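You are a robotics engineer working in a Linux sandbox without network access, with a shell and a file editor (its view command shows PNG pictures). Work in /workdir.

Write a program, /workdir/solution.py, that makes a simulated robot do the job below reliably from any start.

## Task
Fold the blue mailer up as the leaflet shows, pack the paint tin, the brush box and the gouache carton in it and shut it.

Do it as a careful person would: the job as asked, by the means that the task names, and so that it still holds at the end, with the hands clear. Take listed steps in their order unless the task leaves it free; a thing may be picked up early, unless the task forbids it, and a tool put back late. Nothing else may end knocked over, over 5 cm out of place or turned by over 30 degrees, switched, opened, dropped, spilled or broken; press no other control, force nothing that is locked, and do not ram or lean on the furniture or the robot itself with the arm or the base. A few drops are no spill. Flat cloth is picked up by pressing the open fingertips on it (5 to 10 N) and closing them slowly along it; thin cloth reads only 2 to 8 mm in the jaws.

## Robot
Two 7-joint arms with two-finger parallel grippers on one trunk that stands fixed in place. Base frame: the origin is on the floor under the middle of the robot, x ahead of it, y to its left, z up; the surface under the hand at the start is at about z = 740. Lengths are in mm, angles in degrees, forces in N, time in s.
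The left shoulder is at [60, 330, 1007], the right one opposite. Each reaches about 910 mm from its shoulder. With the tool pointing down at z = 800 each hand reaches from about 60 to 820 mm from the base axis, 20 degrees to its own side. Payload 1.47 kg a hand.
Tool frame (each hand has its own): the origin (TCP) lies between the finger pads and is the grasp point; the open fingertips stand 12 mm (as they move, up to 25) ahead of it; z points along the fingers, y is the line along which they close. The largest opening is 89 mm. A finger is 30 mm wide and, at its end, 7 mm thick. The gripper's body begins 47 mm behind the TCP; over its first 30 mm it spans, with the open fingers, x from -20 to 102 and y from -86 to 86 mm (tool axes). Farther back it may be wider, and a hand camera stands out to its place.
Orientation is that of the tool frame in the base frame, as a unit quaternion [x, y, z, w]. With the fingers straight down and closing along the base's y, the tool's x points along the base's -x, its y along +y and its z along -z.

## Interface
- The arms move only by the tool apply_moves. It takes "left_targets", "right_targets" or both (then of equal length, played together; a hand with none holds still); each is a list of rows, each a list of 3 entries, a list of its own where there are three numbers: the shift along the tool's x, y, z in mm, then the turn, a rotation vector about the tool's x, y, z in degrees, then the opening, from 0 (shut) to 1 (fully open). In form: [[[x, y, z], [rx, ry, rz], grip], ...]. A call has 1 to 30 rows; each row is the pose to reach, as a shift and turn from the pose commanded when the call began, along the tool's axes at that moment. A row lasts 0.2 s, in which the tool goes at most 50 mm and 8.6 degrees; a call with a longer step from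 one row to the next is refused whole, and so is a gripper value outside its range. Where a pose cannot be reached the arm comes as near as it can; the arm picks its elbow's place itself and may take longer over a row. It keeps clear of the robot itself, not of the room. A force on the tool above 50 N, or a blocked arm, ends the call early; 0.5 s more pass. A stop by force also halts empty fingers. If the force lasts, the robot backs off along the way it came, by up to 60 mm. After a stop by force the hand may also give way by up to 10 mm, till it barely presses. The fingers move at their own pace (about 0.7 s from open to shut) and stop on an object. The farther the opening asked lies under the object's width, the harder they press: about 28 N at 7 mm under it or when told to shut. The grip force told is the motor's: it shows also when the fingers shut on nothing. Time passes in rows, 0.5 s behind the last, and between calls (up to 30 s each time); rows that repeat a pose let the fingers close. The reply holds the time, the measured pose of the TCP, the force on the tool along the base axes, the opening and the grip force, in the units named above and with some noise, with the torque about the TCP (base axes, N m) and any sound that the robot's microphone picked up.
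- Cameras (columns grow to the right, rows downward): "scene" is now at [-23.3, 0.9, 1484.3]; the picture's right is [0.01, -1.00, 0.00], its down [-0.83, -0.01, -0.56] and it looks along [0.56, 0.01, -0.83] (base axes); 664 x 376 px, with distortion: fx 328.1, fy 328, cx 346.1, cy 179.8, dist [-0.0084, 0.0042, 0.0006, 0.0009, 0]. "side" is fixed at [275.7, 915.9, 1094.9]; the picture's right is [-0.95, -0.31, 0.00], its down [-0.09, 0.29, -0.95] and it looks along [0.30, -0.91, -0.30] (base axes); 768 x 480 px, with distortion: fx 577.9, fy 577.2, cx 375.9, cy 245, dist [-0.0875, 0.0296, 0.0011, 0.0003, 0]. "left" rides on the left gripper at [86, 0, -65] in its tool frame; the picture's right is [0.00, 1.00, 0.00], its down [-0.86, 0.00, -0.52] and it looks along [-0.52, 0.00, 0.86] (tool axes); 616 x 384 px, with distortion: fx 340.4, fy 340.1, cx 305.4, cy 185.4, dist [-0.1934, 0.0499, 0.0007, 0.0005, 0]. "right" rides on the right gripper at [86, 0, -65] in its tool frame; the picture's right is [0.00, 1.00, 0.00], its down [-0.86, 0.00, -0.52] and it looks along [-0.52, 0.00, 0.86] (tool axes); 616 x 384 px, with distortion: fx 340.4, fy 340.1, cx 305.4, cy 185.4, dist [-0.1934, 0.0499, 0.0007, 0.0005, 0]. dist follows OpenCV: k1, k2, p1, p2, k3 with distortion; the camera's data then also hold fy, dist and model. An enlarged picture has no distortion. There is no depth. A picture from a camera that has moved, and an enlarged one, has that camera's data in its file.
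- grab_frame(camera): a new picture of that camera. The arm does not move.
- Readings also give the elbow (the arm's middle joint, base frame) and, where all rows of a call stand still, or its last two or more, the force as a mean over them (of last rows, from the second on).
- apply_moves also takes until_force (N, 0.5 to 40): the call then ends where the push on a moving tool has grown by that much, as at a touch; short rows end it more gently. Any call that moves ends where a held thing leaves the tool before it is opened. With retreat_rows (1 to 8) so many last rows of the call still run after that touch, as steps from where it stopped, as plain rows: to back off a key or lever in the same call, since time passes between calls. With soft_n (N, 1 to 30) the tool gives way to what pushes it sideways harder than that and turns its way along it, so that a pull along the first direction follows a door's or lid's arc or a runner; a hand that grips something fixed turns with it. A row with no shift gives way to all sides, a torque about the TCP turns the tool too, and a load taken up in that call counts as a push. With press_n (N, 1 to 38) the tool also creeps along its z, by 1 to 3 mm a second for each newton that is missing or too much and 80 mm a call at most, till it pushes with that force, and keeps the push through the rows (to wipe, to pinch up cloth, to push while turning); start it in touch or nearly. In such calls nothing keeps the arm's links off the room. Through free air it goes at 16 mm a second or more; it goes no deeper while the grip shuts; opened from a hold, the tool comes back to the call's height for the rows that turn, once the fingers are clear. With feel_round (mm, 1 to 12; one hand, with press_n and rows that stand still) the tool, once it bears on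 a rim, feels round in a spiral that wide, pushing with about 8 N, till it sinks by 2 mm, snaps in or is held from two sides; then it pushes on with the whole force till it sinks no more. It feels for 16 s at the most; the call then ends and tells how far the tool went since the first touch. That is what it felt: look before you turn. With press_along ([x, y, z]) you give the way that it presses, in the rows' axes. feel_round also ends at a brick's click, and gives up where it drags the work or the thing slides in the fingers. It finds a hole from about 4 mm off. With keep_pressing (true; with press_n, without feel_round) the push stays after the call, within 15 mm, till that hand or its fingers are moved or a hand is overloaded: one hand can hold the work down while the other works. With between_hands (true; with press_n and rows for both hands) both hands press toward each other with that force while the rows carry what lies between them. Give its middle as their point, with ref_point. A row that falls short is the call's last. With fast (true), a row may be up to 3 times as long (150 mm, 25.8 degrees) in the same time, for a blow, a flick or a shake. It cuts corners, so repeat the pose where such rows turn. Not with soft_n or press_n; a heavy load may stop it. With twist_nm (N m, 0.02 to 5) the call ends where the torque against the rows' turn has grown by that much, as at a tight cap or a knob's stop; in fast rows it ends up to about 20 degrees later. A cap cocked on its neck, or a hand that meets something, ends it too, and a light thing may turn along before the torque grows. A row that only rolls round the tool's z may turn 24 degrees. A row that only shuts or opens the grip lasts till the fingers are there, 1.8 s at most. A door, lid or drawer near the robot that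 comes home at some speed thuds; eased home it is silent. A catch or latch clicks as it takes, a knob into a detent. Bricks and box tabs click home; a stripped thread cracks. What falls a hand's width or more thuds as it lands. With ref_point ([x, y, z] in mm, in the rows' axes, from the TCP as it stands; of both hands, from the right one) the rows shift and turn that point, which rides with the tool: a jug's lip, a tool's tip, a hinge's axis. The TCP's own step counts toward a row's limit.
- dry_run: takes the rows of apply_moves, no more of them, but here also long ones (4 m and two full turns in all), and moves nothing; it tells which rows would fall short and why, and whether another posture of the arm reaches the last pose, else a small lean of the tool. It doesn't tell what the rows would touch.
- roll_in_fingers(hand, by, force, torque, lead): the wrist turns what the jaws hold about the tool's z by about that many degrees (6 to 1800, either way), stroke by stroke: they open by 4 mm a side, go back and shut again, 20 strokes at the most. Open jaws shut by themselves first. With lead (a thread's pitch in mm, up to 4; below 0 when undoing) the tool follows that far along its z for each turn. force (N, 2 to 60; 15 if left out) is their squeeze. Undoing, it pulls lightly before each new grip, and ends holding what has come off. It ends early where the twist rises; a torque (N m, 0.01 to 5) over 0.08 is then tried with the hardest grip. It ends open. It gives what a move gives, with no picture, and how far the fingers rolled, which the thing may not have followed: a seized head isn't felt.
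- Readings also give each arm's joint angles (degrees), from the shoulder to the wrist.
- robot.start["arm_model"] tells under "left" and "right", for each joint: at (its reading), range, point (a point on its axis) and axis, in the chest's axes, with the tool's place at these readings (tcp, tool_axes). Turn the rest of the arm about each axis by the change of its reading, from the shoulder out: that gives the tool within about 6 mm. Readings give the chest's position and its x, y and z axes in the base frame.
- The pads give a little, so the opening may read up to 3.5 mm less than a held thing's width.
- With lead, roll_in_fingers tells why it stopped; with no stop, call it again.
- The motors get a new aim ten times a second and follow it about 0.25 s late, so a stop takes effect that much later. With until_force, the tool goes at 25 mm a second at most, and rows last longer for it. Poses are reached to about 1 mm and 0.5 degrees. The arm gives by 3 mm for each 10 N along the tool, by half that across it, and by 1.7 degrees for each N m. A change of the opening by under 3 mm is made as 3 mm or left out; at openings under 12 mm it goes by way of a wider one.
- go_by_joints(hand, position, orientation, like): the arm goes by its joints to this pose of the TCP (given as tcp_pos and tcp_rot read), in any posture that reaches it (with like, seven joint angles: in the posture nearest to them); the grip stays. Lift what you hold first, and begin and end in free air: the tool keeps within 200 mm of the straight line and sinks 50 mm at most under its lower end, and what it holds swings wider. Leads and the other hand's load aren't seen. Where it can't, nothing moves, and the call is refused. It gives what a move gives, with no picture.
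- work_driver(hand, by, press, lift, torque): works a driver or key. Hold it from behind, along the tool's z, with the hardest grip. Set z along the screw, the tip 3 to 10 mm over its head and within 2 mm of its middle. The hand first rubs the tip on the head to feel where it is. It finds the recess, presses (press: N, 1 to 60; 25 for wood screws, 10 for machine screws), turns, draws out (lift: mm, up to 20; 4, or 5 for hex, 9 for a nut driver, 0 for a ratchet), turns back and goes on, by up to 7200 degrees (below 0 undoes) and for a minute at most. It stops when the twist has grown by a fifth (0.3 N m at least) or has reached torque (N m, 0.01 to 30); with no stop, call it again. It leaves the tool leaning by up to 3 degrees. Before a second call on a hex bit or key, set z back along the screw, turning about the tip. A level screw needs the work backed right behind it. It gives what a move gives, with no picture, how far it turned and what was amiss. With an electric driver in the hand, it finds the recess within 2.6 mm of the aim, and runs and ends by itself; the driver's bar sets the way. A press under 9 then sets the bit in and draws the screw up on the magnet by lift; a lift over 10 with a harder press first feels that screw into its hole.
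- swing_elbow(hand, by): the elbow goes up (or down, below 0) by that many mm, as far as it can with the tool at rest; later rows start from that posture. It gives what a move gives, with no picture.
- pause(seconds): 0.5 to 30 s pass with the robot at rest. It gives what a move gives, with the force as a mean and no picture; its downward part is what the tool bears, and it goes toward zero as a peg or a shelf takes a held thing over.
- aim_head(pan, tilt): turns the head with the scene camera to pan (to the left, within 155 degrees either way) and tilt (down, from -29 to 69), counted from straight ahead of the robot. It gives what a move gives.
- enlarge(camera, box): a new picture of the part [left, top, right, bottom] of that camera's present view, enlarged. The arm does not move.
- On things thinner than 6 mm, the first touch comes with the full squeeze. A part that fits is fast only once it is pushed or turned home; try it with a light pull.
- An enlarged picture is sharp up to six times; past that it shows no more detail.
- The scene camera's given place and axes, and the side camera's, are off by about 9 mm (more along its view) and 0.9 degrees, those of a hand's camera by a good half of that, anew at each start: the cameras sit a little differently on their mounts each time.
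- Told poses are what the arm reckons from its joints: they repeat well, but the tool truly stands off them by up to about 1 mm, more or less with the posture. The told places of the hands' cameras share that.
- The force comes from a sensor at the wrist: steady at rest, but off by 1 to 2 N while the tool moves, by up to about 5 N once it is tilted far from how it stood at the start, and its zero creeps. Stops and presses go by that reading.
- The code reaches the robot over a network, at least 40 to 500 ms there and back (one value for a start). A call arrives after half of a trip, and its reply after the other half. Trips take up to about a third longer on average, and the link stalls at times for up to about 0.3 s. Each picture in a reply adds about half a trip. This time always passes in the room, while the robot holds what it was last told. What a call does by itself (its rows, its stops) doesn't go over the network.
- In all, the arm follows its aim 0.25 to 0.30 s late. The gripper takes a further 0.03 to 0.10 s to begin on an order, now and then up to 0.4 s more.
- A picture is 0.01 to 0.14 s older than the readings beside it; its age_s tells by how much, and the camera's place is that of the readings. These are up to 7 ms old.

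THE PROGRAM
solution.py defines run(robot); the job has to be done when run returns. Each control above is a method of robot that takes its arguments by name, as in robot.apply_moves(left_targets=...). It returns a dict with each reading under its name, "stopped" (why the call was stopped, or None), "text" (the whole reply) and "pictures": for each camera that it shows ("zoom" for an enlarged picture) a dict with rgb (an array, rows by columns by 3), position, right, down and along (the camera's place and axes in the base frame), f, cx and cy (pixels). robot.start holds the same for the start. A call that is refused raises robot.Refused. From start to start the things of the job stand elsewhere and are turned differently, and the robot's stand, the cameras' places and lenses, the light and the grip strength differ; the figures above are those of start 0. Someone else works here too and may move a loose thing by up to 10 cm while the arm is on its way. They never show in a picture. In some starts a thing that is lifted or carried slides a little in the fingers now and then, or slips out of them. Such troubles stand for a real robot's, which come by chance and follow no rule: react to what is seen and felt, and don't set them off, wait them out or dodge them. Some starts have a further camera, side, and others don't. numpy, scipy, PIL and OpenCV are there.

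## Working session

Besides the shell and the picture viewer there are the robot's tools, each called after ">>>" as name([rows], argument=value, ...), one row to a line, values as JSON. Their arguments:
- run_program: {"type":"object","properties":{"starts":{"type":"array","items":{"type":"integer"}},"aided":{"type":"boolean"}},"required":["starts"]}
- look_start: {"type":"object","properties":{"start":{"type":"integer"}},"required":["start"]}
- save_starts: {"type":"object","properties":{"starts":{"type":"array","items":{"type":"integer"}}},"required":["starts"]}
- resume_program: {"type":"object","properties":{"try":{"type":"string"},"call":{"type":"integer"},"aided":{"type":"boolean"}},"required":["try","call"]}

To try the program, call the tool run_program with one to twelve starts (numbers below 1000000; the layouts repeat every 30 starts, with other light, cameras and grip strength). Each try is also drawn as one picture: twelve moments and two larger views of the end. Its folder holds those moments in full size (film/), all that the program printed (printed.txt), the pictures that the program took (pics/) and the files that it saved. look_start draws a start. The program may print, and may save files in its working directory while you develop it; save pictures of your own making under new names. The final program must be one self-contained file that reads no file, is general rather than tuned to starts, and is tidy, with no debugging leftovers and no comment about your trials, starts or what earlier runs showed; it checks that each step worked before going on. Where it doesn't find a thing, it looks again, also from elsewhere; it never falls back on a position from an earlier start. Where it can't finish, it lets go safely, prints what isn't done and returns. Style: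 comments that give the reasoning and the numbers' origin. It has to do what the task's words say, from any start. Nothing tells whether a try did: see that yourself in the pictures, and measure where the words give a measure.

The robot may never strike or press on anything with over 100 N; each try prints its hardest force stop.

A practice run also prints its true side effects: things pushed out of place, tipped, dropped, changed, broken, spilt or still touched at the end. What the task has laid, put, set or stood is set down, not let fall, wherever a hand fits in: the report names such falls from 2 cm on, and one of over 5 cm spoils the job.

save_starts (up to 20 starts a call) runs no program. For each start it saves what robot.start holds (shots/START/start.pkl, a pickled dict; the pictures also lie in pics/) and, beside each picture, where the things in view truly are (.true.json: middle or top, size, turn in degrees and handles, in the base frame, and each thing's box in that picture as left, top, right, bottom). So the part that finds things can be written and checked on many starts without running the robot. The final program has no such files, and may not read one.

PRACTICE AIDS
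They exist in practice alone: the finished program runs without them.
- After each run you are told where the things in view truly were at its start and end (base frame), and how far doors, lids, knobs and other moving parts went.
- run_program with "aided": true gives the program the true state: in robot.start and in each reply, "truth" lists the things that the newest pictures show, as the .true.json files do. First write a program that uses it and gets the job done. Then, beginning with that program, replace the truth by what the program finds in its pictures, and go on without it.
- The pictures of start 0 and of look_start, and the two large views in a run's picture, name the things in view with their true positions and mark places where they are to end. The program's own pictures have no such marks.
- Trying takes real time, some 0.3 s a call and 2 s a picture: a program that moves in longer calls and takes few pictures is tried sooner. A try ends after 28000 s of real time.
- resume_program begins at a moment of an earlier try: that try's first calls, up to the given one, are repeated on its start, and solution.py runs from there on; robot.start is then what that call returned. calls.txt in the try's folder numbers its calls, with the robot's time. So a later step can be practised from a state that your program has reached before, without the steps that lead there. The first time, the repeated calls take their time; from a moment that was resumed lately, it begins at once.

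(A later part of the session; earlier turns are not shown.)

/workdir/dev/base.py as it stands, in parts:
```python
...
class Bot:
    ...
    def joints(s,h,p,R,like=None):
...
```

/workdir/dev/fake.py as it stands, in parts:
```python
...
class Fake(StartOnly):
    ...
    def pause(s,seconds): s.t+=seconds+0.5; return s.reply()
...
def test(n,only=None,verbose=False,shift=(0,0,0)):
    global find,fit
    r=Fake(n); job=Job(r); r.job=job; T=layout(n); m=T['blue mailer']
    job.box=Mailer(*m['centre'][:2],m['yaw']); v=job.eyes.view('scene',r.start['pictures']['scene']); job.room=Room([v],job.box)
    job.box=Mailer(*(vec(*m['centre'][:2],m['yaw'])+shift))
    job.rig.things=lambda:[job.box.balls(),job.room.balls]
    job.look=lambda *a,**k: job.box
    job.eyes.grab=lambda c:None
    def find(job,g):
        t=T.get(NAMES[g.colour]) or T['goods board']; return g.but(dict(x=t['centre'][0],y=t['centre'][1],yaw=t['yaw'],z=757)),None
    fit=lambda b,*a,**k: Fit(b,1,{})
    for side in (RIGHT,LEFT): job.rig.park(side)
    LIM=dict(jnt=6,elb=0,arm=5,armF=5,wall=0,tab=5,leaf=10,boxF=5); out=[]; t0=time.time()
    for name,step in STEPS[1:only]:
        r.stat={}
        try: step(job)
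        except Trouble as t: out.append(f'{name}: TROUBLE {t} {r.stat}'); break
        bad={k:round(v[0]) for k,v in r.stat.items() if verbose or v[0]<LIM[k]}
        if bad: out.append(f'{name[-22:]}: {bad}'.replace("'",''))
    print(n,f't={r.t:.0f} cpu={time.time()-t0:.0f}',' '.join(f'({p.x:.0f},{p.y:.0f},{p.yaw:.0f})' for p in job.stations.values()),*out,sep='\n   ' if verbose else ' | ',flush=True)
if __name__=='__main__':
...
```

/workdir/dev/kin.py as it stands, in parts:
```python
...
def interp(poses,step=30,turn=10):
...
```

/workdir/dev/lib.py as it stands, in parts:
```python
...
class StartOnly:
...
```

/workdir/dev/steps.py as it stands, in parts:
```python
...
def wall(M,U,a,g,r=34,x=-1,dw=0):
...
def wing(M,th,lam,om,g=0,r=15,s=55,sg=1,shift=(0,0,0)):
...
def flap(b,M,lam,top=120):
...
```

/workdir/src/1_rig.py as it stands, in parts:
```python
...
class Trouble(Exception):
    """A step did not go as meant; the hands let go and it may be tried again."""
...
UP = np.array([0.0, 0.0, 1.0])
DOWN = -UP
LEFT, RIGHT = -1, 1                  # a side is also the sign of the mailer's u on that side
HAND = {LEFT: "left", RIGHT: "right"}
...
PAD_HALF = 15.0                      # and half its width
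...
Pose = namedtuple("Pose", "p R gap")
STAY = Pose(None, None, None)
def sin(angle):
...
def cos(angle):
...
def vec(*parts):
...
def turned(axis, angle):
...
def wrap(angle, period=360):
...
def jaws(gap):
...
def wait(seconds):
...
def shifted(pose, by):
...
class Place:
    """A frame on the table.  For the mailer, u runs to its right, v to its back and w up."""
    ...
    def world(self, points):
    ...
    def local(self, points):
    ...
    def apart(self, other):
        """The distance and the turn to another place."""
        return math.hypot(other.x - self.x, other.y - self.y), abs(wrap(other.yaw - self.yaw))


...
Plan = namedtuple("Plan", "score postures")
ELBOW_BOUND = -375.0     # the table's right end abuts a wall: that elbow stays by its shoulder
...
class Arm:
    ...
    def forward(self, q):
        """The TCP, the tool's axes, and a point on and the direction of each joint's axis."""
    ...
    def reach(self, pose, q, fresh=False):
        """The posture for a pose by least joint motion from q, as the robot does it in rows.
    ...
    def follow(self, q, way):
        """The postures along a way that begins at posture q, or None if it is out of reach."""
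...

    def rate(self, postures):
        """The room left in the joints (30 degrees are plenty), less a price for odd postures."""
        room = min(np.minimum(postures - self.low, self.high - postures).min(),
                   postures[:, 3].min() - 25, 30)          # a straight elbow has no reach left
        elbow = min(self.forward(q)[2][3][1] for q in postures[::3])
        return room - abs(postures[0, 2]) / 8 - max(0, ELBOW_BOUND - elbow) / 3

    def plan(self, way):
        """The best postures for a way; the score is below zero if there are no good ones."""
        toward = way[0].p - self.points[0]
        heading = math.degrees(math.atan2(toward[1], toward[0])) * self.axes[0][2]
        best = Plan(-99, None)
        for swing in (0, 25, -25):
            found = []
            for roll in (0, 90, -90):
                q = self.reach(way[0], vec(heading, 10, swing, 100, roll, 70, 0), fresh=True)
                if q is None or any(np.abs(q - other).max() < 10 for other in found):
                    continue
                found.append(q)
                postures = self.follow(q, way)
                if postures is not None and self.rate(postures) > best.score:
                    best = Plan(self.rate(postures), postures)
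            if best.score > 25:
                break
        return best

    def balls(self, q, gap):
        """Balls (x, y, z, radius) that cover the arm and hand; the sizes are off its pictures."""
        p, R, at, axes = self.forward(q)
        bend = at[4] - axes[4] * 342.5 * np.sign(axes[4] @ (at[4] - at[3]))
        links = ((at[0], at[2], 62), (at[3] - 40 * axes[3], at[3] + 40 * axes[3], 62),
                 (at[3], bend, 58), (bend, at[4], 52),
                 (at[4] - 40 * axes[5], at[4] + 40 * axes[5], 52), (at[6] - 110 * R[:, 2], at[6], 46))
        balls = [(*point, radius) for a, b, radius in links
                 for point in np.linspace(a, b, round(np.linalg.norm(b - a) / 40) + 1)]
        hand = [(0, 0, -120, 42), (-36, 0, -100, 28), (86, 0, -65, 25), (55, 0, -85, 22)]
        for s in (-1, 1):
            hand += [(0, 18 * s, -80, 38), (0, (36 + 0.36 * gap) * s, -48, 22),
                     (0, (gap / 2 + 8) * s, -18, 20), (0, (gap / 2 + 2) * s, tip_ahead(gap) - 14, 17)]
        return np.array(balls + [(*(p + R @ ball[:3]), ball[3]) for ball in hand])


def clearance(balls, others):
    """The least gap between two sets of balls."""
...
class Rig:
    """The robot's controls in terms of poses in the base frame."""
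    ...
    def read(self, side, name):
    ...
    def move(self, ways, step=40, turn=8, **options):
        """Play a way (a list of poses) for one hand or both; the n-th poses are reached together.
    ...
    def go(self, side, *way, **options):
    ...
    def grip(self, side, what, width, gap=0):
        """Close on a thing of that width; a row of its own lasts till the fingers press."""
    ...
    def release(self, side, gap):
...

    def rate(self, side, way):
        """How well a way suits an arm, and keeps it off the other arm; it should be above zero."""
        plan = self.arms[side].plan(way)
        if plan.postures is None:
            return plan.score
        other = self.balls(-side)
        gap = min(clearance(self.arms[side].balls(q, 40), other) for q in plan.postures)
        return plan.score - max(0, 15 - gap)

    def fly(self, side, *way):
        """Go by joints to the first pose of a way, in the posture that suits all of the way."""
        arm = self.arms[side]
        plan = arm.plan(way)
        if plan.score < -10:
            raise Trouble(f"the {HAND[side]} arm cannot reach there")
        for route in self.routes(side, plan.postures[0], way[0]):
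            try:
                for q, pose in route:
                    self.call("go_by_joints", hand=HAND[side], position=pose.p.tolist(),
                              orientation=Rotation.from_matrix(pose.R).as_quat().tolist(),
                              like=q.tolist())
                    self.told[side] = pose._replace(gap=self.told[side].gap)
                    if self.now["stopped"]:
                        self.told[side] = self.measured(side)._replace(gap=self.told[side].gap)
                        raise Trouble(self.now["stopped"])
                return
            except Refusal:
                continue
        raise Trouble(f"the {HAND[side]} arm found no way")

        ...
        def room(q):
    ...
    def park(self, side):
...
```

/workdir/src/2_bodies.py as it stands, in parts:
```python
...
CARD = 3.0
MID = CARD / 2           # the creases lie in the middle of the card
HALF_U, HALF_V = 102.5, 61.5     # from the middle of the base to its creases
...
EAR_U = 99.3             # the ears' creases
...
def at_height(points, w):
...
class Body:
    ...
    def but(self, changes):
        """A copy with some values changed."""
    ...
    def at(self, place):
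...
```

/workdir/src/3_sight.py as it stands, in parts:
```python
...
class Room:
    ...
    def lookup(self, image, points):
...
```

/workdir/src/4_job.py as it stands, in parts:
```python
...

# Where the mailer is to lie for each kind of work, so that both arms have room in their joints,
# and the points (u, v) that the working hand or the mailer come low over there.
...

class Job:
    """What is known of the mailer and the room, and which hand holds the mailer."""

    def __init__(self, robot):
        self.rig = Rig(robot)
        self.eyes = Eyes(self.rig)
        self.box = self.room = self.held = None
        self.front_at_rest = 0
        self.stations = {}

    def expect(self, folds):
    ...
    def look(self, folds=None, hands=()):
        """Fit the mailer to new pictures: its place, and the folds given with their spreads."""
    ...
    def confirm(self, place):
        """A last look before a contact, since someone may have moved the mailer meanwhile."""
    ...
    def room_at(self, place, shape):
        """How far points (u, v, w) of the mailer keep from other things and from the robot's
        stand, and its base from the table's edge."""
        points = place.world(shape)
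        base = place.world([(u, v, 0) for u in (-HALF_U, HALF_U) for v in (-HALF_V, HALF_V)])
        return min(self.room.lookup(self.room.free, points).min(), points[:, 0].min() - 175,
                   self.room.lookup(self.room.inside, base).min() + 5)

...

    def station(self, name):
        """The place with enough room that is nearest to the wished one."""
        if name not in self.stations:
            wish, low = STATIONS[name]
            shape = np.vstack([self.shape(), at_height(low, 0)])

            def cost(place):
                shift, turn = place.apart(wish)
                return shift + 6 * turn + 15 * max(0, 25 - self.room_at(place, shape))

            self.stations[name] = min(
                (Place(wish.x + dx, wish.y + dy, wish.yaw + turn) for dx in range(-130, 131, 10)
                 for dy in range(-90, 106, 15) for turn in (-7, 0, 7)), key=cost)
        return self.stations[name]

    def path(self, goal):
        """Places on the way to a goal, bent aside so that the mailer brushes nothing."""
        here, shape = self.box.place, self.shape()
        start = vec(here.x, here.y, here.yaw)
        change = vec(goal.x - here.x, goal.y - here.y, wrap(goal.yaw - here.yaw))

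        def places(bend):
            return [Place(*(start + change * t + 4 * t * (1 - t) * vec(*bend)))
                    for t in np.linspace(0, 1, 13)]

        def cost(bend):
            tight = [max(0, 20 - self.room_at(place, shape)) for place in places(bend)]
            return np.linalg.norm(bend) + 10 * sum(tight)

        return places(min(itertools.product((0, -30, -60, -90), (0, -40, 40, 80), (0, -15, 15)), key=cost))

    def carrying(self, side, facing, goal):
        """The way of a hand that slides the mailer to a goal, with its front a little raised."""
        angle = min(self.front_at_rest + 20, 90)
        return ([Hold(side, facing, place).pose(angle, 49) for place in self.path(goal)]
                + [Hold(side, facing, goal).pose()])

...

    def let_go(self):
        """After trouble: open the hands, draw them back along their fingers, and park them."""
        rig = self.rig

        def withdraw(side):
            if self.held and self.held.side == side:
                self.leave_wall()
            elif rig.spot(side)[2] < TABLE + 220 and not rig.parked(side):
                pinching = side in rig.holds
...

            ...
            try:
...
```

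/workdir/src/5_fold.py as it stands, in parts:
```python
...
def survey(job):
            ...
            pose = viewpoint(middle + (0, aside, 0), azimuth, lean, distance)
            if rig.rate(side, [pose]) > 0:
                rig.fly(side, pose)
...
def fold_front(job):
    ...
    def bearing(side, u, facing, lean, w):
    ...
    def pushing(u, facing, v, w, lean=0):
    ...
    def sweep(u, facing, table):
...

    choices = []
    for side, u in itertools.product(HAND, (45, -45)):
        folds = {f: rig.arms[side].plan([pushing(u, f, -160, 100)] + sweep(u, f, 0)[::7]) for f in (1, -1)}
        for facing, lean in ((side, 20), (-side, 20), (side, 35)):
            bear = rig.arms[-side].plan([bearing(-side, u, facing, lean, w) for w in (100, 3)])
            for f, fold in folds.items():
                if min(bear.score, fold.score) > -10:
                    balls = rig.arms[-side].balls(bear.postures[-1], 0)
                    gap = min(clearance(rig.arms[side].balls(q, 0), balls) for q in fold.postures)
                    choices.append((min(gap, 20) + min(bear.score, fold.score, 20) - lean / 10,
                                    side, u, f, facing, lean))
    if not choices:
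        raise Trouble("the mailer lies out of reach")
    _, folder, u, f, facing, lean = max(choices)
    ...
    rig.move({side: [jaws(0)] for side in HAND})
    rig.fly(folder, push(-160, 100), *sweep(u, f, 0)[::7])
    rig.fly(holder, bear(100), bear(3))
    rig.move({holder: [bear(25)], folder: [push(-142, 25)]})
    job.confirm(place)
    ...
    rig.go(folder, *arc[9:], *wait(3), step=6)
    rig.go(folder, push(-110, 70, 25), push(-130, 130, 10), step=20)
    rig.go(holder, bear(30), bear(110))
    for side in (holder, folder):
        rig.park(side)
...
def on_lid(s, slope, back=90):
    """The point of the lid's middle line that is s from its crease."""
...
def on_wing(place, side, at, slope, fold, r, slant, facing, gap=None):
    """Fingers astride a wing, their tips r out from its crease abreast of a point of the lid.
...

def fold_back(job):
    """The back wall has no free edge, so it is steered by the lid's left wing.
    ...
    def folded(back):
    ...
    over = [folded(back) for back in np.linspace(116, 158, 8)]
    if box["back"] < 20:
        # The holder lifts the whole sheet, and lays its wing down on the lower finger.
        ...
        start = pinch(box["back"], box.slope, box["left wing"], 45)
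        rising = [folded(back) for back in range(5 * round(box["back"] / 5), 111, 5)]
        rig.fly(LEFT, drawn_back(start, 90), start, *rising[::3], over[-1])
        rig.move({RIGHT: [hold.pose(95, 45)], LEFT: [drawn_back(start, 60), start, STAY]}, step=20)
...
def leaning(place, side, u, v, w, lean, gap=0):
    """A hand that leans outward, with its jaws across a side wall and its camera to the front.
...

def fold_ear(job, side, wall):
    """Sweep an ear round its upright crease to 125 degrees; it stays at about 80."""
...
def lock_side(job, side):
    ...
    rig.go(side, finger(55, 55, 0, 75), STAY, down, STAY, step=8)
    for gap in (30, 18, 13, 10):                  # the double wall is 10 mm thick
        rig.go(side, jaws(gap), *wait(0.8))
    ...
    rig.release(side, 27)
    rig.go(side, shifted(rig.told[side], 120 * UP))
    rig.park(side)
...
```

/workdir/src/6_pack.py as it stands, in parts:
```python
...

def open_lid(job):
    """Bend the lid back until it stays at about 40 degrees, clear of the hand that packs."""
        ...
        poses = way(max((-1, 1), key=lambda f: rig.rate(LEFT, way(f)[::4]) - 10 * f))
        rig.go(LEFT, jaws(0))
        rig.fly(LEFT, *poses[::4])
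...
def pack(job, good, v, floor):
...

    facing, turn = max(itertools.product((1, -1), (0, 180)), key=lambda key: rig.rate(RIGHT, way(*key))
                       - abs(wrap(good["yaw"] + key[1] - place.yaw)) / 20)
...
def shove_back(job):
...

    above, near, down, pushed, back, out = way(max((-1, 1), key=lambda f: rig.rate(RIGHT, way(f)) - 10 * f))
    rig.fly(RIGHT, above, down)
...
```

```bash
cd /workdir; python3 - <<'E'
p='src/4_job.py'; s=open(p).read()
i=s.index('# Where the mailer is to lie'); j=s.index('class Job:')
s=s[:i]+'''# Where the mailer is to lie for a piece of work: the place that suits the arms best, the side of
# the hand that holds it, the points (u, v) that the work comes low over, and a function that
# gives the other hand's ways at a place.
Station = namedtuple("Station", "wish holder low ways")


class Hold(namedtuple("Hold", "side place facing", defaults=[LEFT])):
    """A hand on the front wall, near its own end of it; facing is its camera's side."""

    def pose(self, angle=90, r=46, gap=None, lift=0):
        """With the wall folded by that angle, and the fingertips r from its crease."""
        out = vec(0, -cos(angle), sin(angle))
        return self.place.pose(vec(68 * self.side, -HALF_V, MID + lift) + r * out, -out,
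                               vec(self.facing, 0, 0), gap)

    def approach(self, angle):
        near = self.pose(angle, 95, 60)
        return [shifted(near, 40 * UP), near, self.pose(angle, 43, 60)]


'''+s[j:]
i=s.index('    def station(self, name):'); j=s.index('    def path(self')
s=s[:i]+'''    def choose_place(self, station):
        """The place nearest to the wished one with room round it and in the arms' joints."""
        wish, holder, low, ways = station
        shape, arms = np.vstack([self.shape(), at_height(low, 0)]), self.rig.arms
        places = [Place(wish.x + dx, wish.y + dy, wish.yaw + turn) for dx in range(-120, 121, 15)
                  for dy in range(-90, 121, 30) for turn in (-14, -7, 0, 7, 14)]
        costs = [place.apart(wish) @ vec(1, 5) + 15 * max(0, 25 - self.room_at(place, shape)) for place in places]
        best = (np.inf, wish)
        for i in np.argsort(costs)[:25]:
            if costs[i] < best[0]:
                hold = Hold(holder, places[i])
                scores = [arms[-holder].plan(way).score for way in ways(places[i])]
                scores.append(arms[holder].plan(hold.approach(68) + [hold.pose()]).score)
                best = min(best, (costs[i] + 12 * max(0, 12 - min(scores)), places[i]), key=lambda pair: pair[0])
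        return best[1]

'''+s[j:]
i=s.index('    def carrying(self'); j=s.index('    def let_go(self')
s=s[:i]+'''    def carrying(self, hold):
        """The way of a hand that slides the mailer to its place, with the front a little raised."""
        angle = min(self.front_at_rest + 20, 90)
        return [hold._replace(place=place).pose(angle, 49) for place in self.path(hold.place)] + [hold.pose()]

    def taking(self, hold):
        """The way of a hand to the front wall, and on with it."""
        here = hold._replace(place=self.box.place)
        return here.approach(min(self.front_at_rest + 13, 90)) + self.carrying(hold)

    def hold(self, station):
        """Have the mailer at a station, held by its upright front wall."""
        if station.wish not in self.places:
            self.places[station.wish] = self.choose_place(station)
        rig, hold = self.rig, Hold(station.holder, self.places[station.wish])
        if self.held and self.held.side != hold.side:
            self.leave_wall()
        if self.held:
            if self.held != hold:
                self.carry(hold)
            return
        self.front_at_rest = self.look({"front": 12})["front"]
        if rig.rate(hold.side, self.taking(hold)) < 0:       # then the other hand brings it
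            self.take_wall(max((Hold(-hold.side, hold.place, facing) for facing in HAND),
                               key=lambda other: rig.rate(other.side, self.taking(other))))
            self.leave_wall()
            self.look({"front": 12})
        self.take_wall(hold)

    def take_wall(self, hold):
        rig, side, place = self.rig, hold.side, self.box.place
        way = self.taking(hold)
        rig.park(-side)
        rig.fly(side, *way)
        rig.go(side, way[1])
        self.confirm(place)
        rig.go(side, way[2], STAY, step=20)
        rig.grip(side, "the front wall", CARD)
        self.carry(hold)

    def carry(self, hold):
        way = self.carrying(hold)
        self.held = None
        self.rig.go(hold.side, *way, step=25, turn=6)
        self.held = hold
        self.box = self.box.at(hold.place).but({"front": 90})
        self.confirm(hold.place)

    def leave_wall(self):
        """Ease the wall back to where it rests, so that it does not flick the mailer, and let go."""
        hold, self.held = self.held, None
        above, near, on = hold.approach(min(self.front_at_rest + 13, 90))
        self.rig.go(hold.side, on._replace(gap=None), turn=6)
        self.rig.release(hold.side, 60)
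        self.rig.go(hold.side, near, above)
        self.expect({"front": self.front_at_rest})
        self.rig.park(hold.side)

'''+s[j:]
s=s.replace("self.stations = {}","self.places = {}                 # the place chosen for each station")
s=s.replace("self.room.lookup(self.room.inside, base).min() + 5)","self.room.lookup(self.room.inside, base).min() + 15)")
open(p,'w').write(s)

p='src/1_rig.py'; s=open(p).read()
s=s.replace("return math.hypot(other.x - self.x, other.y - self.y), abs(wrap(other.yaw - self.yaw))","return vec(math.hypot(other.x - self.x, other.y - self.y), abs(wrap(other.yaw - self.yaw)))")
s=s.replace("for swing in (0, 25, -25):","for swing in (0, 25, -25, 50, -50):").replace("if best.score > 25:","if best.score > 22 - abs(swing) / 4:")
open(p,'w').write(s)

p='src/5_fold.py'; s=open(p).read()
i=s.index('def fold_back(job):'); j=s.index('    if box["back"] < 20:')
s=s[:i]+'''def steering(place, back, slope=None, fold=None, gap=None):
    """The left hand on the lid's wing.  The lid soon stands up, and stays above the back wall."""
    slope = np.interp(back, (0, 40, 110, 158), (0, 85, 90, 105)) if slope is None else slope
    fold = np.interp(back, (15, 45), (40, 0)) if fold is None else fold
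    return on_wing(place, LEFT, on_lid(80, slope, back), slope, fold, 19, 15, -1, gap)


BACK_STATION = Station(Place(450, 245, -66), RIGHT, [(-240, 170), (-240, 260)], lambda place: [
    [shifted(steering(place, 0), place.R @ (-90, 0, 80))] + [steering(place, back) for back in (0, 40, 110, 158)]])


def fold_back(job):
    """The back wall has no free edge, so it is steered by the lid's left wing.

    To stay upright it has to be folded to 158 degrees.
    """
    rig = job.rig
    job.hold(BACK_STATION)
    hold, box = job.held, job.look({"back": 30, "lid": 20, "left wing": 15})
    if box["back"] > 84:
        return
    place = box.place
    pinch = partial(steering, place)

    def scoop(gap, by=(0, 0, 0)):
        # The lower finger's pad stays where the wing is to come to lie, 40 degrees up.
        return shifted(pinch(0, gap=gap), place.R @ (by + max(gap / 2 - MID, 0) * vec(sin(40), 0, cos(40))))

    rising = [pinch(back) for back in np.linspace(min(box["back"] + 5, 110), 110, 22)]
    over = [pinch(back) for back in np.linspace(116, 158, 8)]
'''+s[j:]
s=s.replace('''        rising = [folded(back) for back in range(5 * round(box["back"] / 5), 111, 5)]\n''','')
i=s.index('def fold_ear(job'); 
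s=s[:i]+'''def ear_way(place, side, wall):
    """In behind an ear, round its upright crease to 125 degrees, and out again."""
    end, behind = (1, -54) if wall == "back" else (-1, -26)      # folding the back wall bent its ears back
    return [leaning(place, side, EAR_U + out, end * (HALF_V + MID - inward), w, 46) for out, inward, w in (
        (100, behind, 90), (100, behind, 50), (70, behind, 17), (36, behind, 17),
        (40, -10, 17), (35, 17, 17), (19, 33, 17), (1, 40, 17), (-15, 44, 17), (-32, 44, 17),
        (20, 40, 17), (100, 40, 60))]


def side_way(place, side):
    """Under a side flap, up with it, and over with its inner wall: three lists of poses."""
    def finger(u, w, lean=50, gap=0):
        return leaning(place, side, u, -15, w, lean, gap)

    under = [finger(275, 90), finger(275, 60), finger(270, 12), finger(232, 12)]
    up = [finger(HALF_U + 128 * cos(a) + MID * sin(a), MID + 128 * sin(a)) for a in range(10, 91, 10)]
    # On the way over, the hand rights itself and opens, so that it comes down astride the wall.
    over = [finger(100 - 48 * sin(a), 75 + 48 * cos(a), 50 * (1 - a / 90), min(a, 75)) for a in range(0, 91, 15)]
    return under, up, over + [finger(55, 55, 0, 75), finger(55, 32, 0, 75)]


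def side_station(side, wish):
    return Station(wish, -side, [(358 * side, -60), (358 * side, 30), (260 * side, 140)], lambda place: [
        sum(side_way(place, side), [])[::3], *(ear_way(place, side, wall)[::3] for wall in ("back", "front"))])


SIDE_STATIONS = {LEFT: side_station(LEFT, Place(430, 230, -112)), RIGHT: side_station(RIGHT, Place(475, 300, -112))}


def fold_ear(job, side, wall):
    """Folded to 125 degrees, an ear stays at about 80."""
    rig = job.rig
    job.hold(SIDE_STATIONS[side])
    way = ear_way(job.box.place, side, wall)
    rig.go(side, jaws(0))
    rig.fly(side, *way)
    rig.go(side, *way[1:4], STAY)
    rig.go(side, *way[4:-2], step=10)
    rig.pause(6)
    loaded = rig.read(side, "force")
    rig.go(side, *way[-2:], *wait(0.8))
    job.expect({f"{HAND[side]} {wall} ear": 80})
    if np.linalg.norm(loaded - rig.read(side, "force")) < 0.6:
        raise Trouble("the finger did not feel the ear")


def lock_side(job, side):
    """Raise the outer wall, roll the inner one down over the ears and push its tabs home."""
    rig = job.rig
    job.hold(SIDE_STATIONS[side])
    level, place = job.held.pose(), job.box.place
    under, up, over = side_way(place, side)
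    rig.go(side, jaws(0))
    rig.fly(side, *under, *up[::4], *over[::2])
    # The holder rolls the tray by 5 degrees about its far side, to let the finger under the flap.
    roll, pivot = turned(place.R[:, 1], -5 * side), place.world((-side * HALF_U, 0, 0))
    rig.move({side: under[1:3], -side: [Pose(pivot + roll @ (level.p - pivot), roll @ level.R, None)]})
    rig.go(side, under[3], step=20)
    rig.go(-side, level)
    rig.go(side, *up, STAY, step=15)
    rig.go(side, *over[:-2], STAY, step=12)
    clicks = rig.clicks
    rig.go(side, over[-2], STAY, over[-1], STAY, step=8)
'''+s[s.index('    for gap in (30, 18, 13, 10):'):]
open(p,'w').write(s)

p='src/6_pack.py'; s=open(p).read()
i=s.index('def open_lid(job):'); j=s.index('        rig.go(LEFT, jaws(0))')
s=s[:i]+'''def opening_way(place, slope=80):
    """The left hand's shut fingers, from before the upright lid to where it lies flat behind."""
    slopes = np.linspace(max(slope + 20, 100), -5, 12)
    return [place.pose(on_lid(s, slope) + (-50, -PAD_HALF, 0), DOWN, vec(0, 1, 0), 0)
            for s, slope in [(210, slopes[0])] + [(150, slope) for slope in slopes]]


PACK_STATION = Station(Place(440, 130, -90), RIGHT, [(-90, 235), (0, 240), (90, 235)],
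                       lambda place: [opening_way(place)[::4]])


def open_lid(job):
    """Bend the lid back until it stays at about 40 degrees, clear of the hand that packs."""
    rig = job.rig
    job.hold(PACK_STATION)
    box = job.look({"lid": 15})
    if box.slope > 48:
        poses = opening_way(box.place, box.slope)
'''+s[j:]
open(p,'w').write(s)
p='dev/fake.py'; s=open(p).read()
s=s.replace("job.stations.values()","job.places.values()").replace("TROUBLE {t} {r.stat}","TROUBLE {t}")
open(p,'w').write(s)
E
python3 dev/fake.py 0
```

```text
0
   t=612 cpu=13
   (450,245,-66) (430,230,-112) (475,300,-112) (440,130,-90)
   ding up the front wall: {jnt: 18, elb: 55, arm: 25, wall: 37, tab: 61, leaf: 181, armF: 75, boxF: 94}
   lding up the back wall: {jnt: 29, elb: 50, armF: 118, wall: 35, tab: 22, leaf: 251, boxF: 61, arm: 95}
   g in the left back ear: {jnt: 44, elb: 40, arm: 77, wall: 88, tab: 49, leaf: 260, armF: 100, boxF: 56}
    in the left front ear: {jnt: 55, elb: 65, arm: 56, wall: 748, tab: 49, leaf: 371, armF: 131, boxF: 43}
    in the right back ear: {jnt: 10, elb: 68, arm: 48, wall: 33, tab: 49, leaf: 147, armF: 48, boxF: 29}
   in the right front ear: {jnt: 32, elb: 88, arm: 56, wall: 88, tab: 49, leaf: 358, armF: 109, boxF: 39}
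   ng the right side wall: {jnt: 24, elb: 44, arm: -26, wall: 37, tab: 40, leaf: 258, armF: -26, boxF: 19}
   ing the left side wall: {jnt: 15, elb: 34, arm: 1, wall: 36, tab: 40, leaf: 237, armF: 28, boxF: 28}
   opening the lid wide: {jnt: 50, elb: 70, arm: 42, wall: 34, tab: 109, leaf: 102, armF: 42, boxF: 19}
   packing the brush box: {jnt: 43, elb: 66, arm: 209, wall: 37, tab: 73, leaf: 275, armF: 433, boxF: 190}
    brush box to the back: {jnt: 45, elb: 66, armF: 209, wall: 88, tab: 71, leaf: 318, boxF: 58, arm: 236}
   ing the gouache carton: {jnt: 30, elb: 66, armF: 236, wall: 35, tab: 75, leaf: 257, boxF: 81, arm: 208}
   packing the paint tin: {jnt: 31, elb: 66, armF: 208, wall: 37, tab: 76, leaf: 211, boxF: 63, arm: 237}
   folding the tuck flap: {jnt: 32, elb: 36, armF: 237, wall: 36, tab: 105, leaf: 70, boxF: 56, arm: 396}
   olding the lids wings: {jnt: 50, elb: 45, armF: 198, wall: 37, tab: 27, leaf: 123, boxF: 25, arm: 67}
   shutting the lid: {jnt: 29, elb: 48, arm: 44, wall: 35, tab: 95, leaf: 256, armF: 113, boxF: 67}
```

```bash
cd /workdir; python3 - <<'E'
p='src/1_rig.py'; s=open(p).read()
i=s.index('    def rate(self, postures):'); j=s.index('    def balls(self, q, gap):')
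s=s[:i]+'''    def rate(self, postures, other=None):
        """The room left in the joints (30 degrees are plenty), less a price for odd postures and
        for coming near the other arm's balls."""
        room = min(np.minimum(postures - self.low, self.high - postures).min(),
                   postures[:, 3].min() - 25, 30)          # a straight elbow has no reach left
        some = postures[::-3]
        elbow = min(self.forward(q)[2][3][1] for q in some)
        gap = 99 if other is None else min(clearance(self.balls(q, 50), other) for q in some)
        return room - abs(postures[0, 2]) / 8 - max(0, ELBOW_BOUND - elbow) / 3 - max(0, 20 - gap)

    def plan(self, way, other=None):
        """The best postures for a way; the score is below zero if there are no good ones."""
        toward = way[0].p - self.points[0]
        heading = math.degrees(math.atan2(toward[1], toward[0])) * self.axes[0][2]
        best = Plan(-99, None)
        for swing in (0, 25, -25, 50, -50):
            found = []
            for roll in (0, 90, -90):
                q = self.reach(way[0], vec(heading, 10, swing, 100, roll, 70, 0), fresh=True)
                if q is None or any(np.abs(q - known).max() < 10 for known in found):
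                    continue
                found.append(q)
                postures = self.follow(q, way)
                if postures is not None:
                    best = max(best, Plan(self.rate(postures, other), postures), key=lambda plan: plan.score)
            if best.score > 22 - abs(swing) / 4:
                break
        return best

'''+s[j:]
i=s.index('    def rate(self, side, way):'); j=s.index('    def fly(self')
s=s[:i]+'''    def plan(self, side, way):
        return self.arms[side].plan(way, self.balls(-side))

'''+s[j:]
s=s.replace('''        arm = self.arms[side]
        plan = arm.plan(way)
''','''        plan = self.plan(side, way)
''')
open(p,'w').write(s)
import re
for p in ('src/4_job.py','src/5_fold.py','src/6_pack.py'):
    s=open(p).read()
    s=s.replace("rig.rate(hold.side, self.taking(hold))","rig.plan(hold.side, self.taking(hold)).score").replace("rig.rate(other.side, self.taking(other))","rig.plan(other.side, self.taking(other)).score")
    s=s.replace("rig.rate(side, [pose])","rig.plan(side, [pose]).score").replace("rig.rate(RIGHT, way(*key))","rig.plan(RIGHT, way(*key)).score").replace("rig.rate(RIGHT, way(f))","rig.plan(RIGHT, way(f)).score")
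    s=s.replace('''                scores = [arms[-holder].plan(way).score for way in ways(places[i])]
                scores.append(arms[holder].plan(hold.approach(68) + [hold.pose()]).score)
''','''                holding = arms[holder].plan(hold.approach(68) + [hold.pose()])
                if holding.postures is None:
                    continue
                balls = arms[holder].balls(holding.postures[-1], 0)
                scores = [holding.score] + [arms[-holder].plan(way, balls).score for way in ways(places[i])]
''')
    open(p,'w').write(s)
E
grep -n "rig.rate" src/*; cat > dev/t13.py <<'E'
exec(open('/workdir/dev/lib.py').read())
rig=Rig(StartOnly(0)); np.set_printoptions(precision=0)
for side,P in ((1,Place(475,300,-112)),(-1,Place(430,230,-112))):
    h=Hold(-side,P); H=rig.arms[-side].plan(h.approach(68)+[h.pose()]); B=rig.arms[-side].balls(H.postures[-1],0); print('holder',H.postures[-1],rig.arms[-side].forward(H.postures[-1])[2][3])
    pl=rig.arms[side].plan(sum(side_way(P,side),[])[::3],B); print(pl.score)
    for q in pl.postures[::4]:
        A=rig.arms[side].balls(q,50); D=np.linalg.norm(A[:,None,:3]-B[None,:,:3],axis=2)-A[:,None,3]-B[None,:,3]; i,j=np.unravel_index(D.argmin(),D.shape); print(q,round(D.min()),i,j,len(A),A[i],B[j])
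E
python3 dev/t13.py
```

```text
holder [-11.   1.   2. 145.  -0.  34.  60.] [ 115.  338. 1299.]
23.672813580469665
[ 34.  16.   0. 157. -38. -45. -85.] 267 40 24 43 [349.  28. 913.  22.] [ 374.  336. 1058.   52.]
[ 37.  26.   3. 146. -30. -43. -87.] 217 42 32 43 [381. 108. 831.  17.] [430. 353. 912.  28.]
[ 34.  27.  12. 125. -38. -22. -74.] 98 42 32 43 [423. 210. 895.  17.] [430. 353. 912.  28.]
[ 23.  47.  44.  86. -37.  53. -82.] 49 40 32 43 [441. 256. 893.  22.] [430. 353. 912.  28.]
holder [54. 34.  9. 96. -6. 50. -3.] [ 177. -158. 1220.]
0.9701036283438071
[-34.  49.   0.  72.  26. 103. 119.] 163 8 27 43 [ 294.  441. 1159.   62.] [ 347.  190. 1071.   46.]
[-31.  41.   1.  90.  28.  92. 118.] 156 8 27 43 [ 280.  414. 1194.   62.] [ 347.  190. 1071.   46.]
[-26.  21.   3. 112.  32.  87. 122.] 57 38 33 43 [455. 331. 895.  17.] [380. 270. 877.  25.]
[-11.   0.   9. 140.  11.  44. 147.] 14 36 33 43 [436. 285. 893.  22.] [380. 270. 877.  25.]
```

```bash
cd /workdir; export OMP_NUM_THREADS=1 OPENBLAS_NUM_THREADS=1; (python3 dev/fake.py $(seq 0 14) > /tmp/a.txt 2>&1 &  python3 dev/fake.py $(seq 15 29) > /tmp/b.txt 2>&1; wait); cat /tmp/a.txt /tmp/b.txt | cut -c1-330
```

```text
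0 | t=612 cpu=18 | (450,245,-66) (430,230,-112) (475,300,-112) (440,130,-90) | ng the right side wall: {arm: -26, armF: -26} | ing the left side wall: {arm: 1}
1 | t=630 cpu=19 | (450,245,-66) (430,230,-112) (475,300,-112) (440,130,-90) | lding up the back wall: {jnt: 4} | ng the right side wall: {arm: -26, armF: -26} | ing the left side wall: {arm: 1}
2 | t=611 cpu=22 | (450,245,-66) (430,230,-112) (475,300,-112) (440,130,-90) | ng the right side wall: {arm: -26, armF: -26} | ing the left side wall: {arm: 1} | packing the paint tin: {wall: -19}
3 | t=618 cpu=25 | (450,245,-66) (430,230,-112) (475,300,-112) (440,130,-90) | ng the right side wall: {arm: -26, armF: -26} | ing the left side wall: {arm: 1}
4 | t=608 cpu=26 | (450,245,-66) (430,230,-112) (475,300,-112) (440,130,-90) | ng the right side wall: {arm: -26, armF: -26} | ing the left side wall: {arm: 1}
5 | t=608 cpu=35 | (450,245,-66) (445,230,-112) (475,300,-112) (440,130,-90) | ing the left side wall: {arm: 2}
6 | t=609 cpu=25 | (450,245,-66) (430,230,-112) (475,300,-112) (425,130,-90) | ng the right side wall: {arm: -26, armF: -26} | ing the left side wall: {arm: 1}
7 | t=608 cpu=30 | (450,245,-66) (430,230,-112) (475,300,-112) (440,130,-90) | ng the right side wall: {arm: -26, armF: -26} | ing the left side wall: {arm: 1}
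8 | t=616 cpu=21 | (450,245,-66) (430,230,-112) (475,300,-112) (440,130,-90) | ng the right side wall: {arm: -26, armF: -26} | ing the left side wall: {arm: 1}
9 | t=617 cpu=27 | (450,245,-66) (430,230,-112) (475,300,-112) (440,130,-90) | ng the right side wall: {arm: -26, armF: -26} | ing the left side wall: {arm: 1}
10 | t=606 cpu=24 | (450,245,-66) (430,230,-112) (475,300,-112) (440,130,-90) | ng the right side wall: {arm: -26, armF: -26} | ing the left side wall: {arm: 1}
11 | t=606 cpu=18 | (450,245,-66) (430,230,-112) (475,300,-112) (440,130,-90) | ng the right side wall: {arm: -26, armF: -26} | ing the left side wall: {arm: 1}
12 | t=613 cpu=23 | (450,245,-66) (430,230,-112) (475,300,-112) (440,130,-90) | ding up the front wall: {jnt: 6} | ng the right side wall: {arm: -26, armF: -26} | ing the left side wall: {arm: 2}
13 | t=616 cpu=24 | (450,245,-66) (430,230,-105) (505,300,-112) (440,130,-90) | ng the right side wall: {arm: -25, armF: -25} | ing the left side wall: {arm: 2}
14 | t=620 cpu=18 | (450,245,-66) (430,260,-112) (445,330,-112) (440,130,-90) |  in the right back ear: {jnt: 5} | ing the left side wall: {arm: -3}
15 | t=610 cpu=15 | (375,245,-66) (430,230,-112) (475,300,-112) (440,130,-90) | ng the right side wall: {arm: -26, armF: -26} | ing the left side wall: {arm: 1}
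16 | t=611 cpu=17 | (450,245,-66) (430,230,-112) (475,300,-112) (440,130,-90) | ng the right side wall: {arm: -26, armF: -26} | ing the left side wall: {arm: 1}
17 | t=608 cpu=20 | (390,245,-66) (430,230,-112) (475,300,-112) (440,130,-90) | ng the right side wall: {arm: -26, armF: -26} | ing the left side wall: {arm: 1}
18 | t=612 cpu=17 | (450,245,-66) (430,230,-112) (475,300,-112) (440,130,-90) | ng the right side wall: {arm: -26, armF: -26} | ing the left side wall: {arm: 1}
19 | t=640 cpu=27 | (450,245,-66) (520,200,-105) (505,330,-112) (470,130,-90) | ing the left side wall: {jnt: 6, arm: 2}
20 | t=607 cpu=20 | (450,245,-66) (430,230,-112) (475,300,-112) (440,130,-90) | ng the right side wall: {arm: -26, armF: -26} | ing the left side wall: {arm: 1}
21 | t=607 cpu=18 | (420,245,-66) (430,230,-112) (475,300,-112) (440,130,-90) | ng the right side wall: {arm: -26, armF: -26} | ing the left side wall: {arm: 1} | ing the gouache carton: {wall: -11}
22 | t=604 cpu=25 | (450,245,-66) (445,230,-112) (475,300,-112) (440,130,-90) | ing the left side wall: {arm: 2}
23 | t=610 cpu=21 | (420,245,-66) (430,230,-112) (475,300,-112) (440,130,-90) | ding up the front wall: {arm: -17} | ng the right side wall: {arm: -26, armF: -26} | ing the left side wall: {arm: 2}
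24 | t=612 cpu=27 | (450,245,-66) (430,230,-112) (475,300,-112) (440,130,-90) | ng the right side wall: {arm: -26, armF: -26} | ing the left side wall: {arm: 1}
25 | t=603 cpu=21 | (450,245,-66) (430,230,-112) (475,300,-112) (440,130,-90) | ding up the front wall: {jnt: 4} | ng the right side wall: {arm: -26, armF: -26} | ing the left side wall: {arm: 1}
26 | t=614 cpu=20 | (450,245,-66) (430,230,-112) (475,300,-112) (440,130,-90) | ng the right side wall: {arm: -26, armF: -26} | ing the left side wall: {arm: 1}
27 | t=607 cpu=28 | (450,245,-66) (430,230,-112) (475,300,-112) (440,130,-90) | ng the right side wall: {arm: -26, armF: -26} | ing the left side wall: {arm: 1}
28 | t=603 cpu=24 | (450,245,-66) (430,230,-112) (475,300,-112) (440,130,-90) | ng the right side wall: {arm: -26, armF: -26} | ing the left side wall: {arm: 1}
29 | t=606 cpu=18 | (450,245,-66) (430,230,-112) (475,300,-112) (440,130,-90) | ng the right side wall: {arm: -26, armF: -26} | ing the left side wall: {arm: 1}
```

```bash
cd /workdir; export OMP_NUM_THREADS=1; cat > dev/t14.py <<'E'
import sys; N=int(sys.argv[1]); K=int(sys.argv[2]); __name__='x'; exec(open('/workdir/dev/fake.py').read()); np.set_printoptions(precision=0)
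old=Fake.check; seen=[0]
def check(s,side,kind):
    old(s,side,kind); A=s.arms[side].balls(s.q[side],s.cmd[side].gap); B=s.arms[-side].balls(s.q[-side],s.cmd[-side].gap)
    D=np.linalg.norm(A[:,None,:3]-B[None,:,:3],axis=2)-A[:,None,3]-B[None,:,3]; i,j=np.unravel_index(D.argmin(),D.shape)
    if D.min()<seen[0]-3: seen[0]=D.min(); print(round(s.t),kind,side,s.q[side],s.q[-side],round(D.min()),i,j,A[i],B[j],s.job.box.place.local(s.cmd[side].p),s.job.box.place.local(s.cmd[-side].p))
Fake.check=check; test(N,K)
E
python3 dev/t14.py 0 8; python3 dev/t14.py 23 2
```

```text
231  1 [ 32.  52.  39.  73. -33.  66. -85.] [-100.  -49.   90.  140.   61.   60.   16.] -13 28 24 [ 425.  217. 1055.   46.] [ 428.  302. 1058.   52.] [ 96. -15.  92.] [-68. -62.  72.]
249  1 [ 32.  47.  41.  69. -30.  74. -87.] [-100.  -49.   90.  140.   61.   60.   16.] -26 26 18 [ 361.  155. 1148.   52.] [ 295.  196. 1153.   52.] [ 99. -15. 161.] [-68. -62.  72.]
0 | t=254 cpu=12 | (450,245,-66) (430,230,-112) (475,300,-112) | ng the right side wall: {arm: -26, armF: -26}
40  1 [ 93.  32. -12. 100. -23.  54.  20.] [   7.    6.    1.  151.   57.   43. -145.] -17 27 2 [ 105.  250. 1065.   46.] [  69.  329. 1090.   62.] [  45. -126.   89.] [44. 35. 29.]
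23 | t=51 cpu=2 |  | ding up the front wall: {arm: -17}
```

```bash
cd /workdir; export OMP_NUM_THREADS=1; python3 - <<'E'
p='src/1_rig.py'; s=open(p).read()
s=s.replace('''        """The room left in the joints (30 degrees are plenty), less a price for odd postures and
        for coming near the other arm's balls."""
        room = min(np.minimum(postures - self.low, self.high - postures).min(),
                   postures[:, 3].min() - 25, 30)          # a straight elbow has no reach left
''','''        """The room left in the joints, in degrees (20 at best), less a price for odd postures and
        for coming near the other arm's balls."""
        room = min(np.minimum(postures - self.low, self.high - postures).min(),
                   postures[:, 3].min() - 25)              # a straight elbow has no reach left
        room = min(room, 8 + room / 3, 20)
''')
s=s.replace("return room - abs(postures[0, 2]) / 8 - max(0, ELBOW_BOUND - elbow) / 3 - max(0, 20 - gap)",
"swing = np.abs(postures[:, 2]).max()\n        return room - max(0, swing - 15) / 7 - max(0, ELBOW_BOUND - elbow) / 3 - max(0, 15 - gap) / 2")
s=s.replace("if best.score > 22 - abs(swing) / 4:","if best.score > 15 - abs(swing) / 10:")
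open(p,'w').write(s)
p='src/4_job.py'; s=open(p).read()
s=s.replace("12 * max(0, 12 - min(scores))","15 * max(0, 8 - min(scores))")
s=s.replace('''        if self.held and self.held.side != hold.side:
            self.leave_wall()
''','''        if self.held and self.held.side != hold.side:
            # The mailer changes hands where the new one is to hold it, if the old one gets there.
            side, bring = self.held.side, self.held._replace(place=hold.place)
            postures = rig.arms[side].follow(rig.read(side, "joint angles"), self.carrying(bring))
            if postures is not None and rig.arms[side].rate(postures) > 0:
                self.carry(bring)
            self.leave_wall()
''')
open(p,'w').write(s)
p='src/5_fold.py'; s=open(p).read()
i=s.index('    choices = []'); j=s.index('    if not choices:')
s=s[:i]+'''    choices = []
    for side, u in itertools.product(HAND, (45, -45)):
        for facing, lean in ((side, 20), (-side, 20), (side, 35)):
            bear = rig.arms[-side].plan([bearing(-side, u, facing, lean, w) for w in (80, 3)])
            if bear.score > -10:
                balls = rig.arms[-side].balls(bear.postures[-1], 0)
                for f in (1, -1):
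                    fold = rig.arms[side].plan([pushing(u, f, -142, 70)] + sweep(u, f, 0)[::7], balls)
                    choices.append((min(bear.score, fold.score) - lean / 15, side, u, f, facing, lean))
'''+s[j:]
s=s.replace("    if not choices:\n","    if max(choices, default=[-99])[0] < -12:\n")
s=s.replace('''    rig.fly(folder, push(-160, 100), *sweep(u, f, 0)[::7])
    rig.fly(holder, bear(100), bear(3))
''','''    rig.fly(holder, bear(80), bear(3))
    rig.fly(folder, push(-142, 70), *sweep(u, f, 0)[::7])
''').replace("push(-110, 70, 25), push(-130, 130, 10)","push(-110, 70, 25), push(-120, 110, 15)").replace("bear(30), bear(110)","bear(30), bear(90)").replace("for side in (holder, folder):","for side in (folder, holder):")
s=s.replace("rig.go(side, shifted(rig.told[side], 120 * UP))","rig.go(side, shifted(rig.told[side], 85 * UP))")
open(p,'w').write(s)
E
(python3 dev/fake.py $(seq 0 14) > /tmp/a.txt 2>&1 &  python3 dev/fake.py $(seq 15 29) > /tmp/b.txt 2>&1; wait); cat /tmp/a.txt /tmp/b.txt | sed 's/(450,245,-66)/B/;s/(430,230,-112)/L/;s/(475,300,-112)/R/;s/(440,130,-90)/P/;s/| ing the left side wall: {arm: [12]}//' | cut -c1-330
```

```text
0 | t=619 cpu=19 | B L R P | ding up the front wall: {arm: -16, armF: -21} |  in the right back ear: {boxF: 2} | ng the right side wall: {boxF: -2} 
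1 | t=641 cpu=19 | B L R P |  in the right back ear: {boxF: 2} | ng the right side wall: {boxF: -2} 
2 | t=621 cpu=19 | B L R P | ding up the front wall: {armF: -4} |  in the right back ear: {boxF: 2} | ng the right side wall: {boxF: -2}  | packing the paint tin: {wall: -17}
3 | t=622 cpu=19 | B L R P |  in the right back ear: {boxF: 2} 
4 | t=618 cpu=21 | B L R P |  in the right back ear: {boxF: 2} | ng the right side wall: {boxF: -2} 
5 | t=613 cpu=22 | B (445,230,-112) R P | ng the right side wall: {boxF: -2} 
6 | t=614 cpu=18 | B L R (425,130,-90) |  in the right back ear: {boxF: 2} | ng the right side wall: {boxF: -3} 
7 | t=615 cpu=23 | B L R P |  in the right back ear: {boxF: 2} | ng the right side wall: {boxF: -2} 
8 | t=622 cpu=17 | B L R P | ding up the front wall: {arm: -13, armF: -1} |  in the right back ear: {boxF: 2} | ng the right side wall: {boxF: -3} 
9 | t=625 cpu=21 | B L R P |  in the right back ear: {boxF: 2} | ng the right side wall: {boxF: -3} 
10 | t=618 cpu=19 | B L R P |  in the right back ear: {boxF: 2} | ng the right side wall: {boxF: -3} 
11 | t=616 cpu=14 | B L R P | ding up the front wall: {arm: -15, armF: -37} |  in the right back ear: {boxF: 2} | ng the right side wall: {boxF: -3} 
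12 | t=622 cpu=19 | B L R P | ding up the front wall: {arm: -10, armF: -24} |  in the right back ear: {boxF: 2} 
13 | t=623 cpu=18 | B (460,230,-112) (505,300,-112) P |  in the right back ear: {boxF: 2} 
Traceback (most recent call last):
  File "/workdir/dev/fake.py", line 63, in <module>
    for n in sys.argv[1:]: test(int(n),verbose=len(sys.argv)==2)
                           ~~~~^^^^^^^^^^^^^^^^^^^^^^^^^^^^^^^^^
  File "/workdir/dev/fake.py", line 57, in test
    try: step(job)
         ~~~~^^^^^
  File "/workdir/solution.py", line 1221, in fold_front
    job.expect({"front": 55})
    ~~~~~~~~~~^^^^^^^^^^^^^^^
  File "/workdir/solution.py", line 348, in go
    if not width - 1.6 - width / 10 < self.opening(side) < width + 3:
           ^^^^^^^^^^^^^^^^^^^^^^^^^^^^^^^^^
  File "/workdir/solution.py", line 311, in move
    # was held is lost (play has seen to that), so go on from the same row.
  File "/workdir/solution.py", line 332, in play
    if stop or short or "press_n" in options:
        ^^^^^^^^^^^^^^^^^^^^^^^^^^^^^^^^^^^^^
  File "/workdir/solution.py", line 270, in call
    if line.startswith("heard"))
  File "/workdir/dev/fake.py", line 27, in apply_moves
    assert np.linalg.norm(P.p-s.cmd[side].p)<=50 and np.linalg.norm(turn_of(P.R.T@s.cmd[side].R))<8.6
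           ^^^^^^^^^^^^^^^^^^^^^^^^^^^^^^^^^^^^^^^^^^^^^^^^^^^^^^^^^^^^^^^^^^^^^^^^^^^^^^^^^^^^^^^^^^
AssertionError
15 | t=618 cpu=16 | (375,245,-66) L R P |  in the right back ear: {boxF: 2} | ng the right side wall: {boxF: -3} 
16 | t=625 cpu=16 | B L R P |  in the right back ear: {boxF: 2} 
17 | t=616 cpu=21 | (390,245,-66) L R P |  in the right back ear: {boxF: 2} | ng the right side wall: {boxF: -3} 
18 | t=623 cpu=14 | B L R P |  in the right back ear: {boxF: 2} | ng the right side wall: {boxF: -2} 
19 | t=618 cpu=22 | B (490,260,-98) (505,330,-112) (470,130,-90) |  in the right back ear: {boxF: 4} | ing the left side wall: {jnt: 5, arm: 2}
20 | t=618 cpu=15 | B L R P | ding up the front wall: {armF: -46} |  in the right back ear: {boxF: 2} | ng the right side wall: {boxF: -3} 
21 | t=623 cpu=15 | (420,245,-66) L R P |  in the right back ear: {boxF: 2} | ng the right side wall: {boxF: -2}  | ing the gouache carton: {wall: -19}
22 | t=616 cpu=20 | B (445,230,-112) R P | ng the right side wall: {boxF: -2} 
23 | t=624 cpu=18 | (420,245,-66) L R P | ding up the front wall: {arm: -17, armF: -16} |  in the right back ear: {boxF: 2} 
24 | t=624 cpu=21 | B L R P |  in the right back ear: {boxF: 2} | ng the right side wall: {boxF: -3} 
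25 | t=614 cpu=16 | B L R P |  in the right back ear: {boxF: 2} | ng the right side wall: {boxF: -3} 
26 | t=619 cpu=15 | B L R P |  in the right back ear: {boxF: 2} | ng the right side wall: {boxF: -3} 
27 | t=615 cpu=20 | B L R P |  in the right back ear: {boxF: 2} | ng the right side wall: {boxF: -2} 
28 | t=615 cpu=19 | B L R P | ding up the front wall: {armF: -3} |  in the right back ear: {boxF: 2} | ng the right side wall: {boxF: -3} 
29 | t=620 cpu=15 | B L R P |  in the right back ear: {boxF: 2} | ng the right side wall: {boxF: -2} 
```

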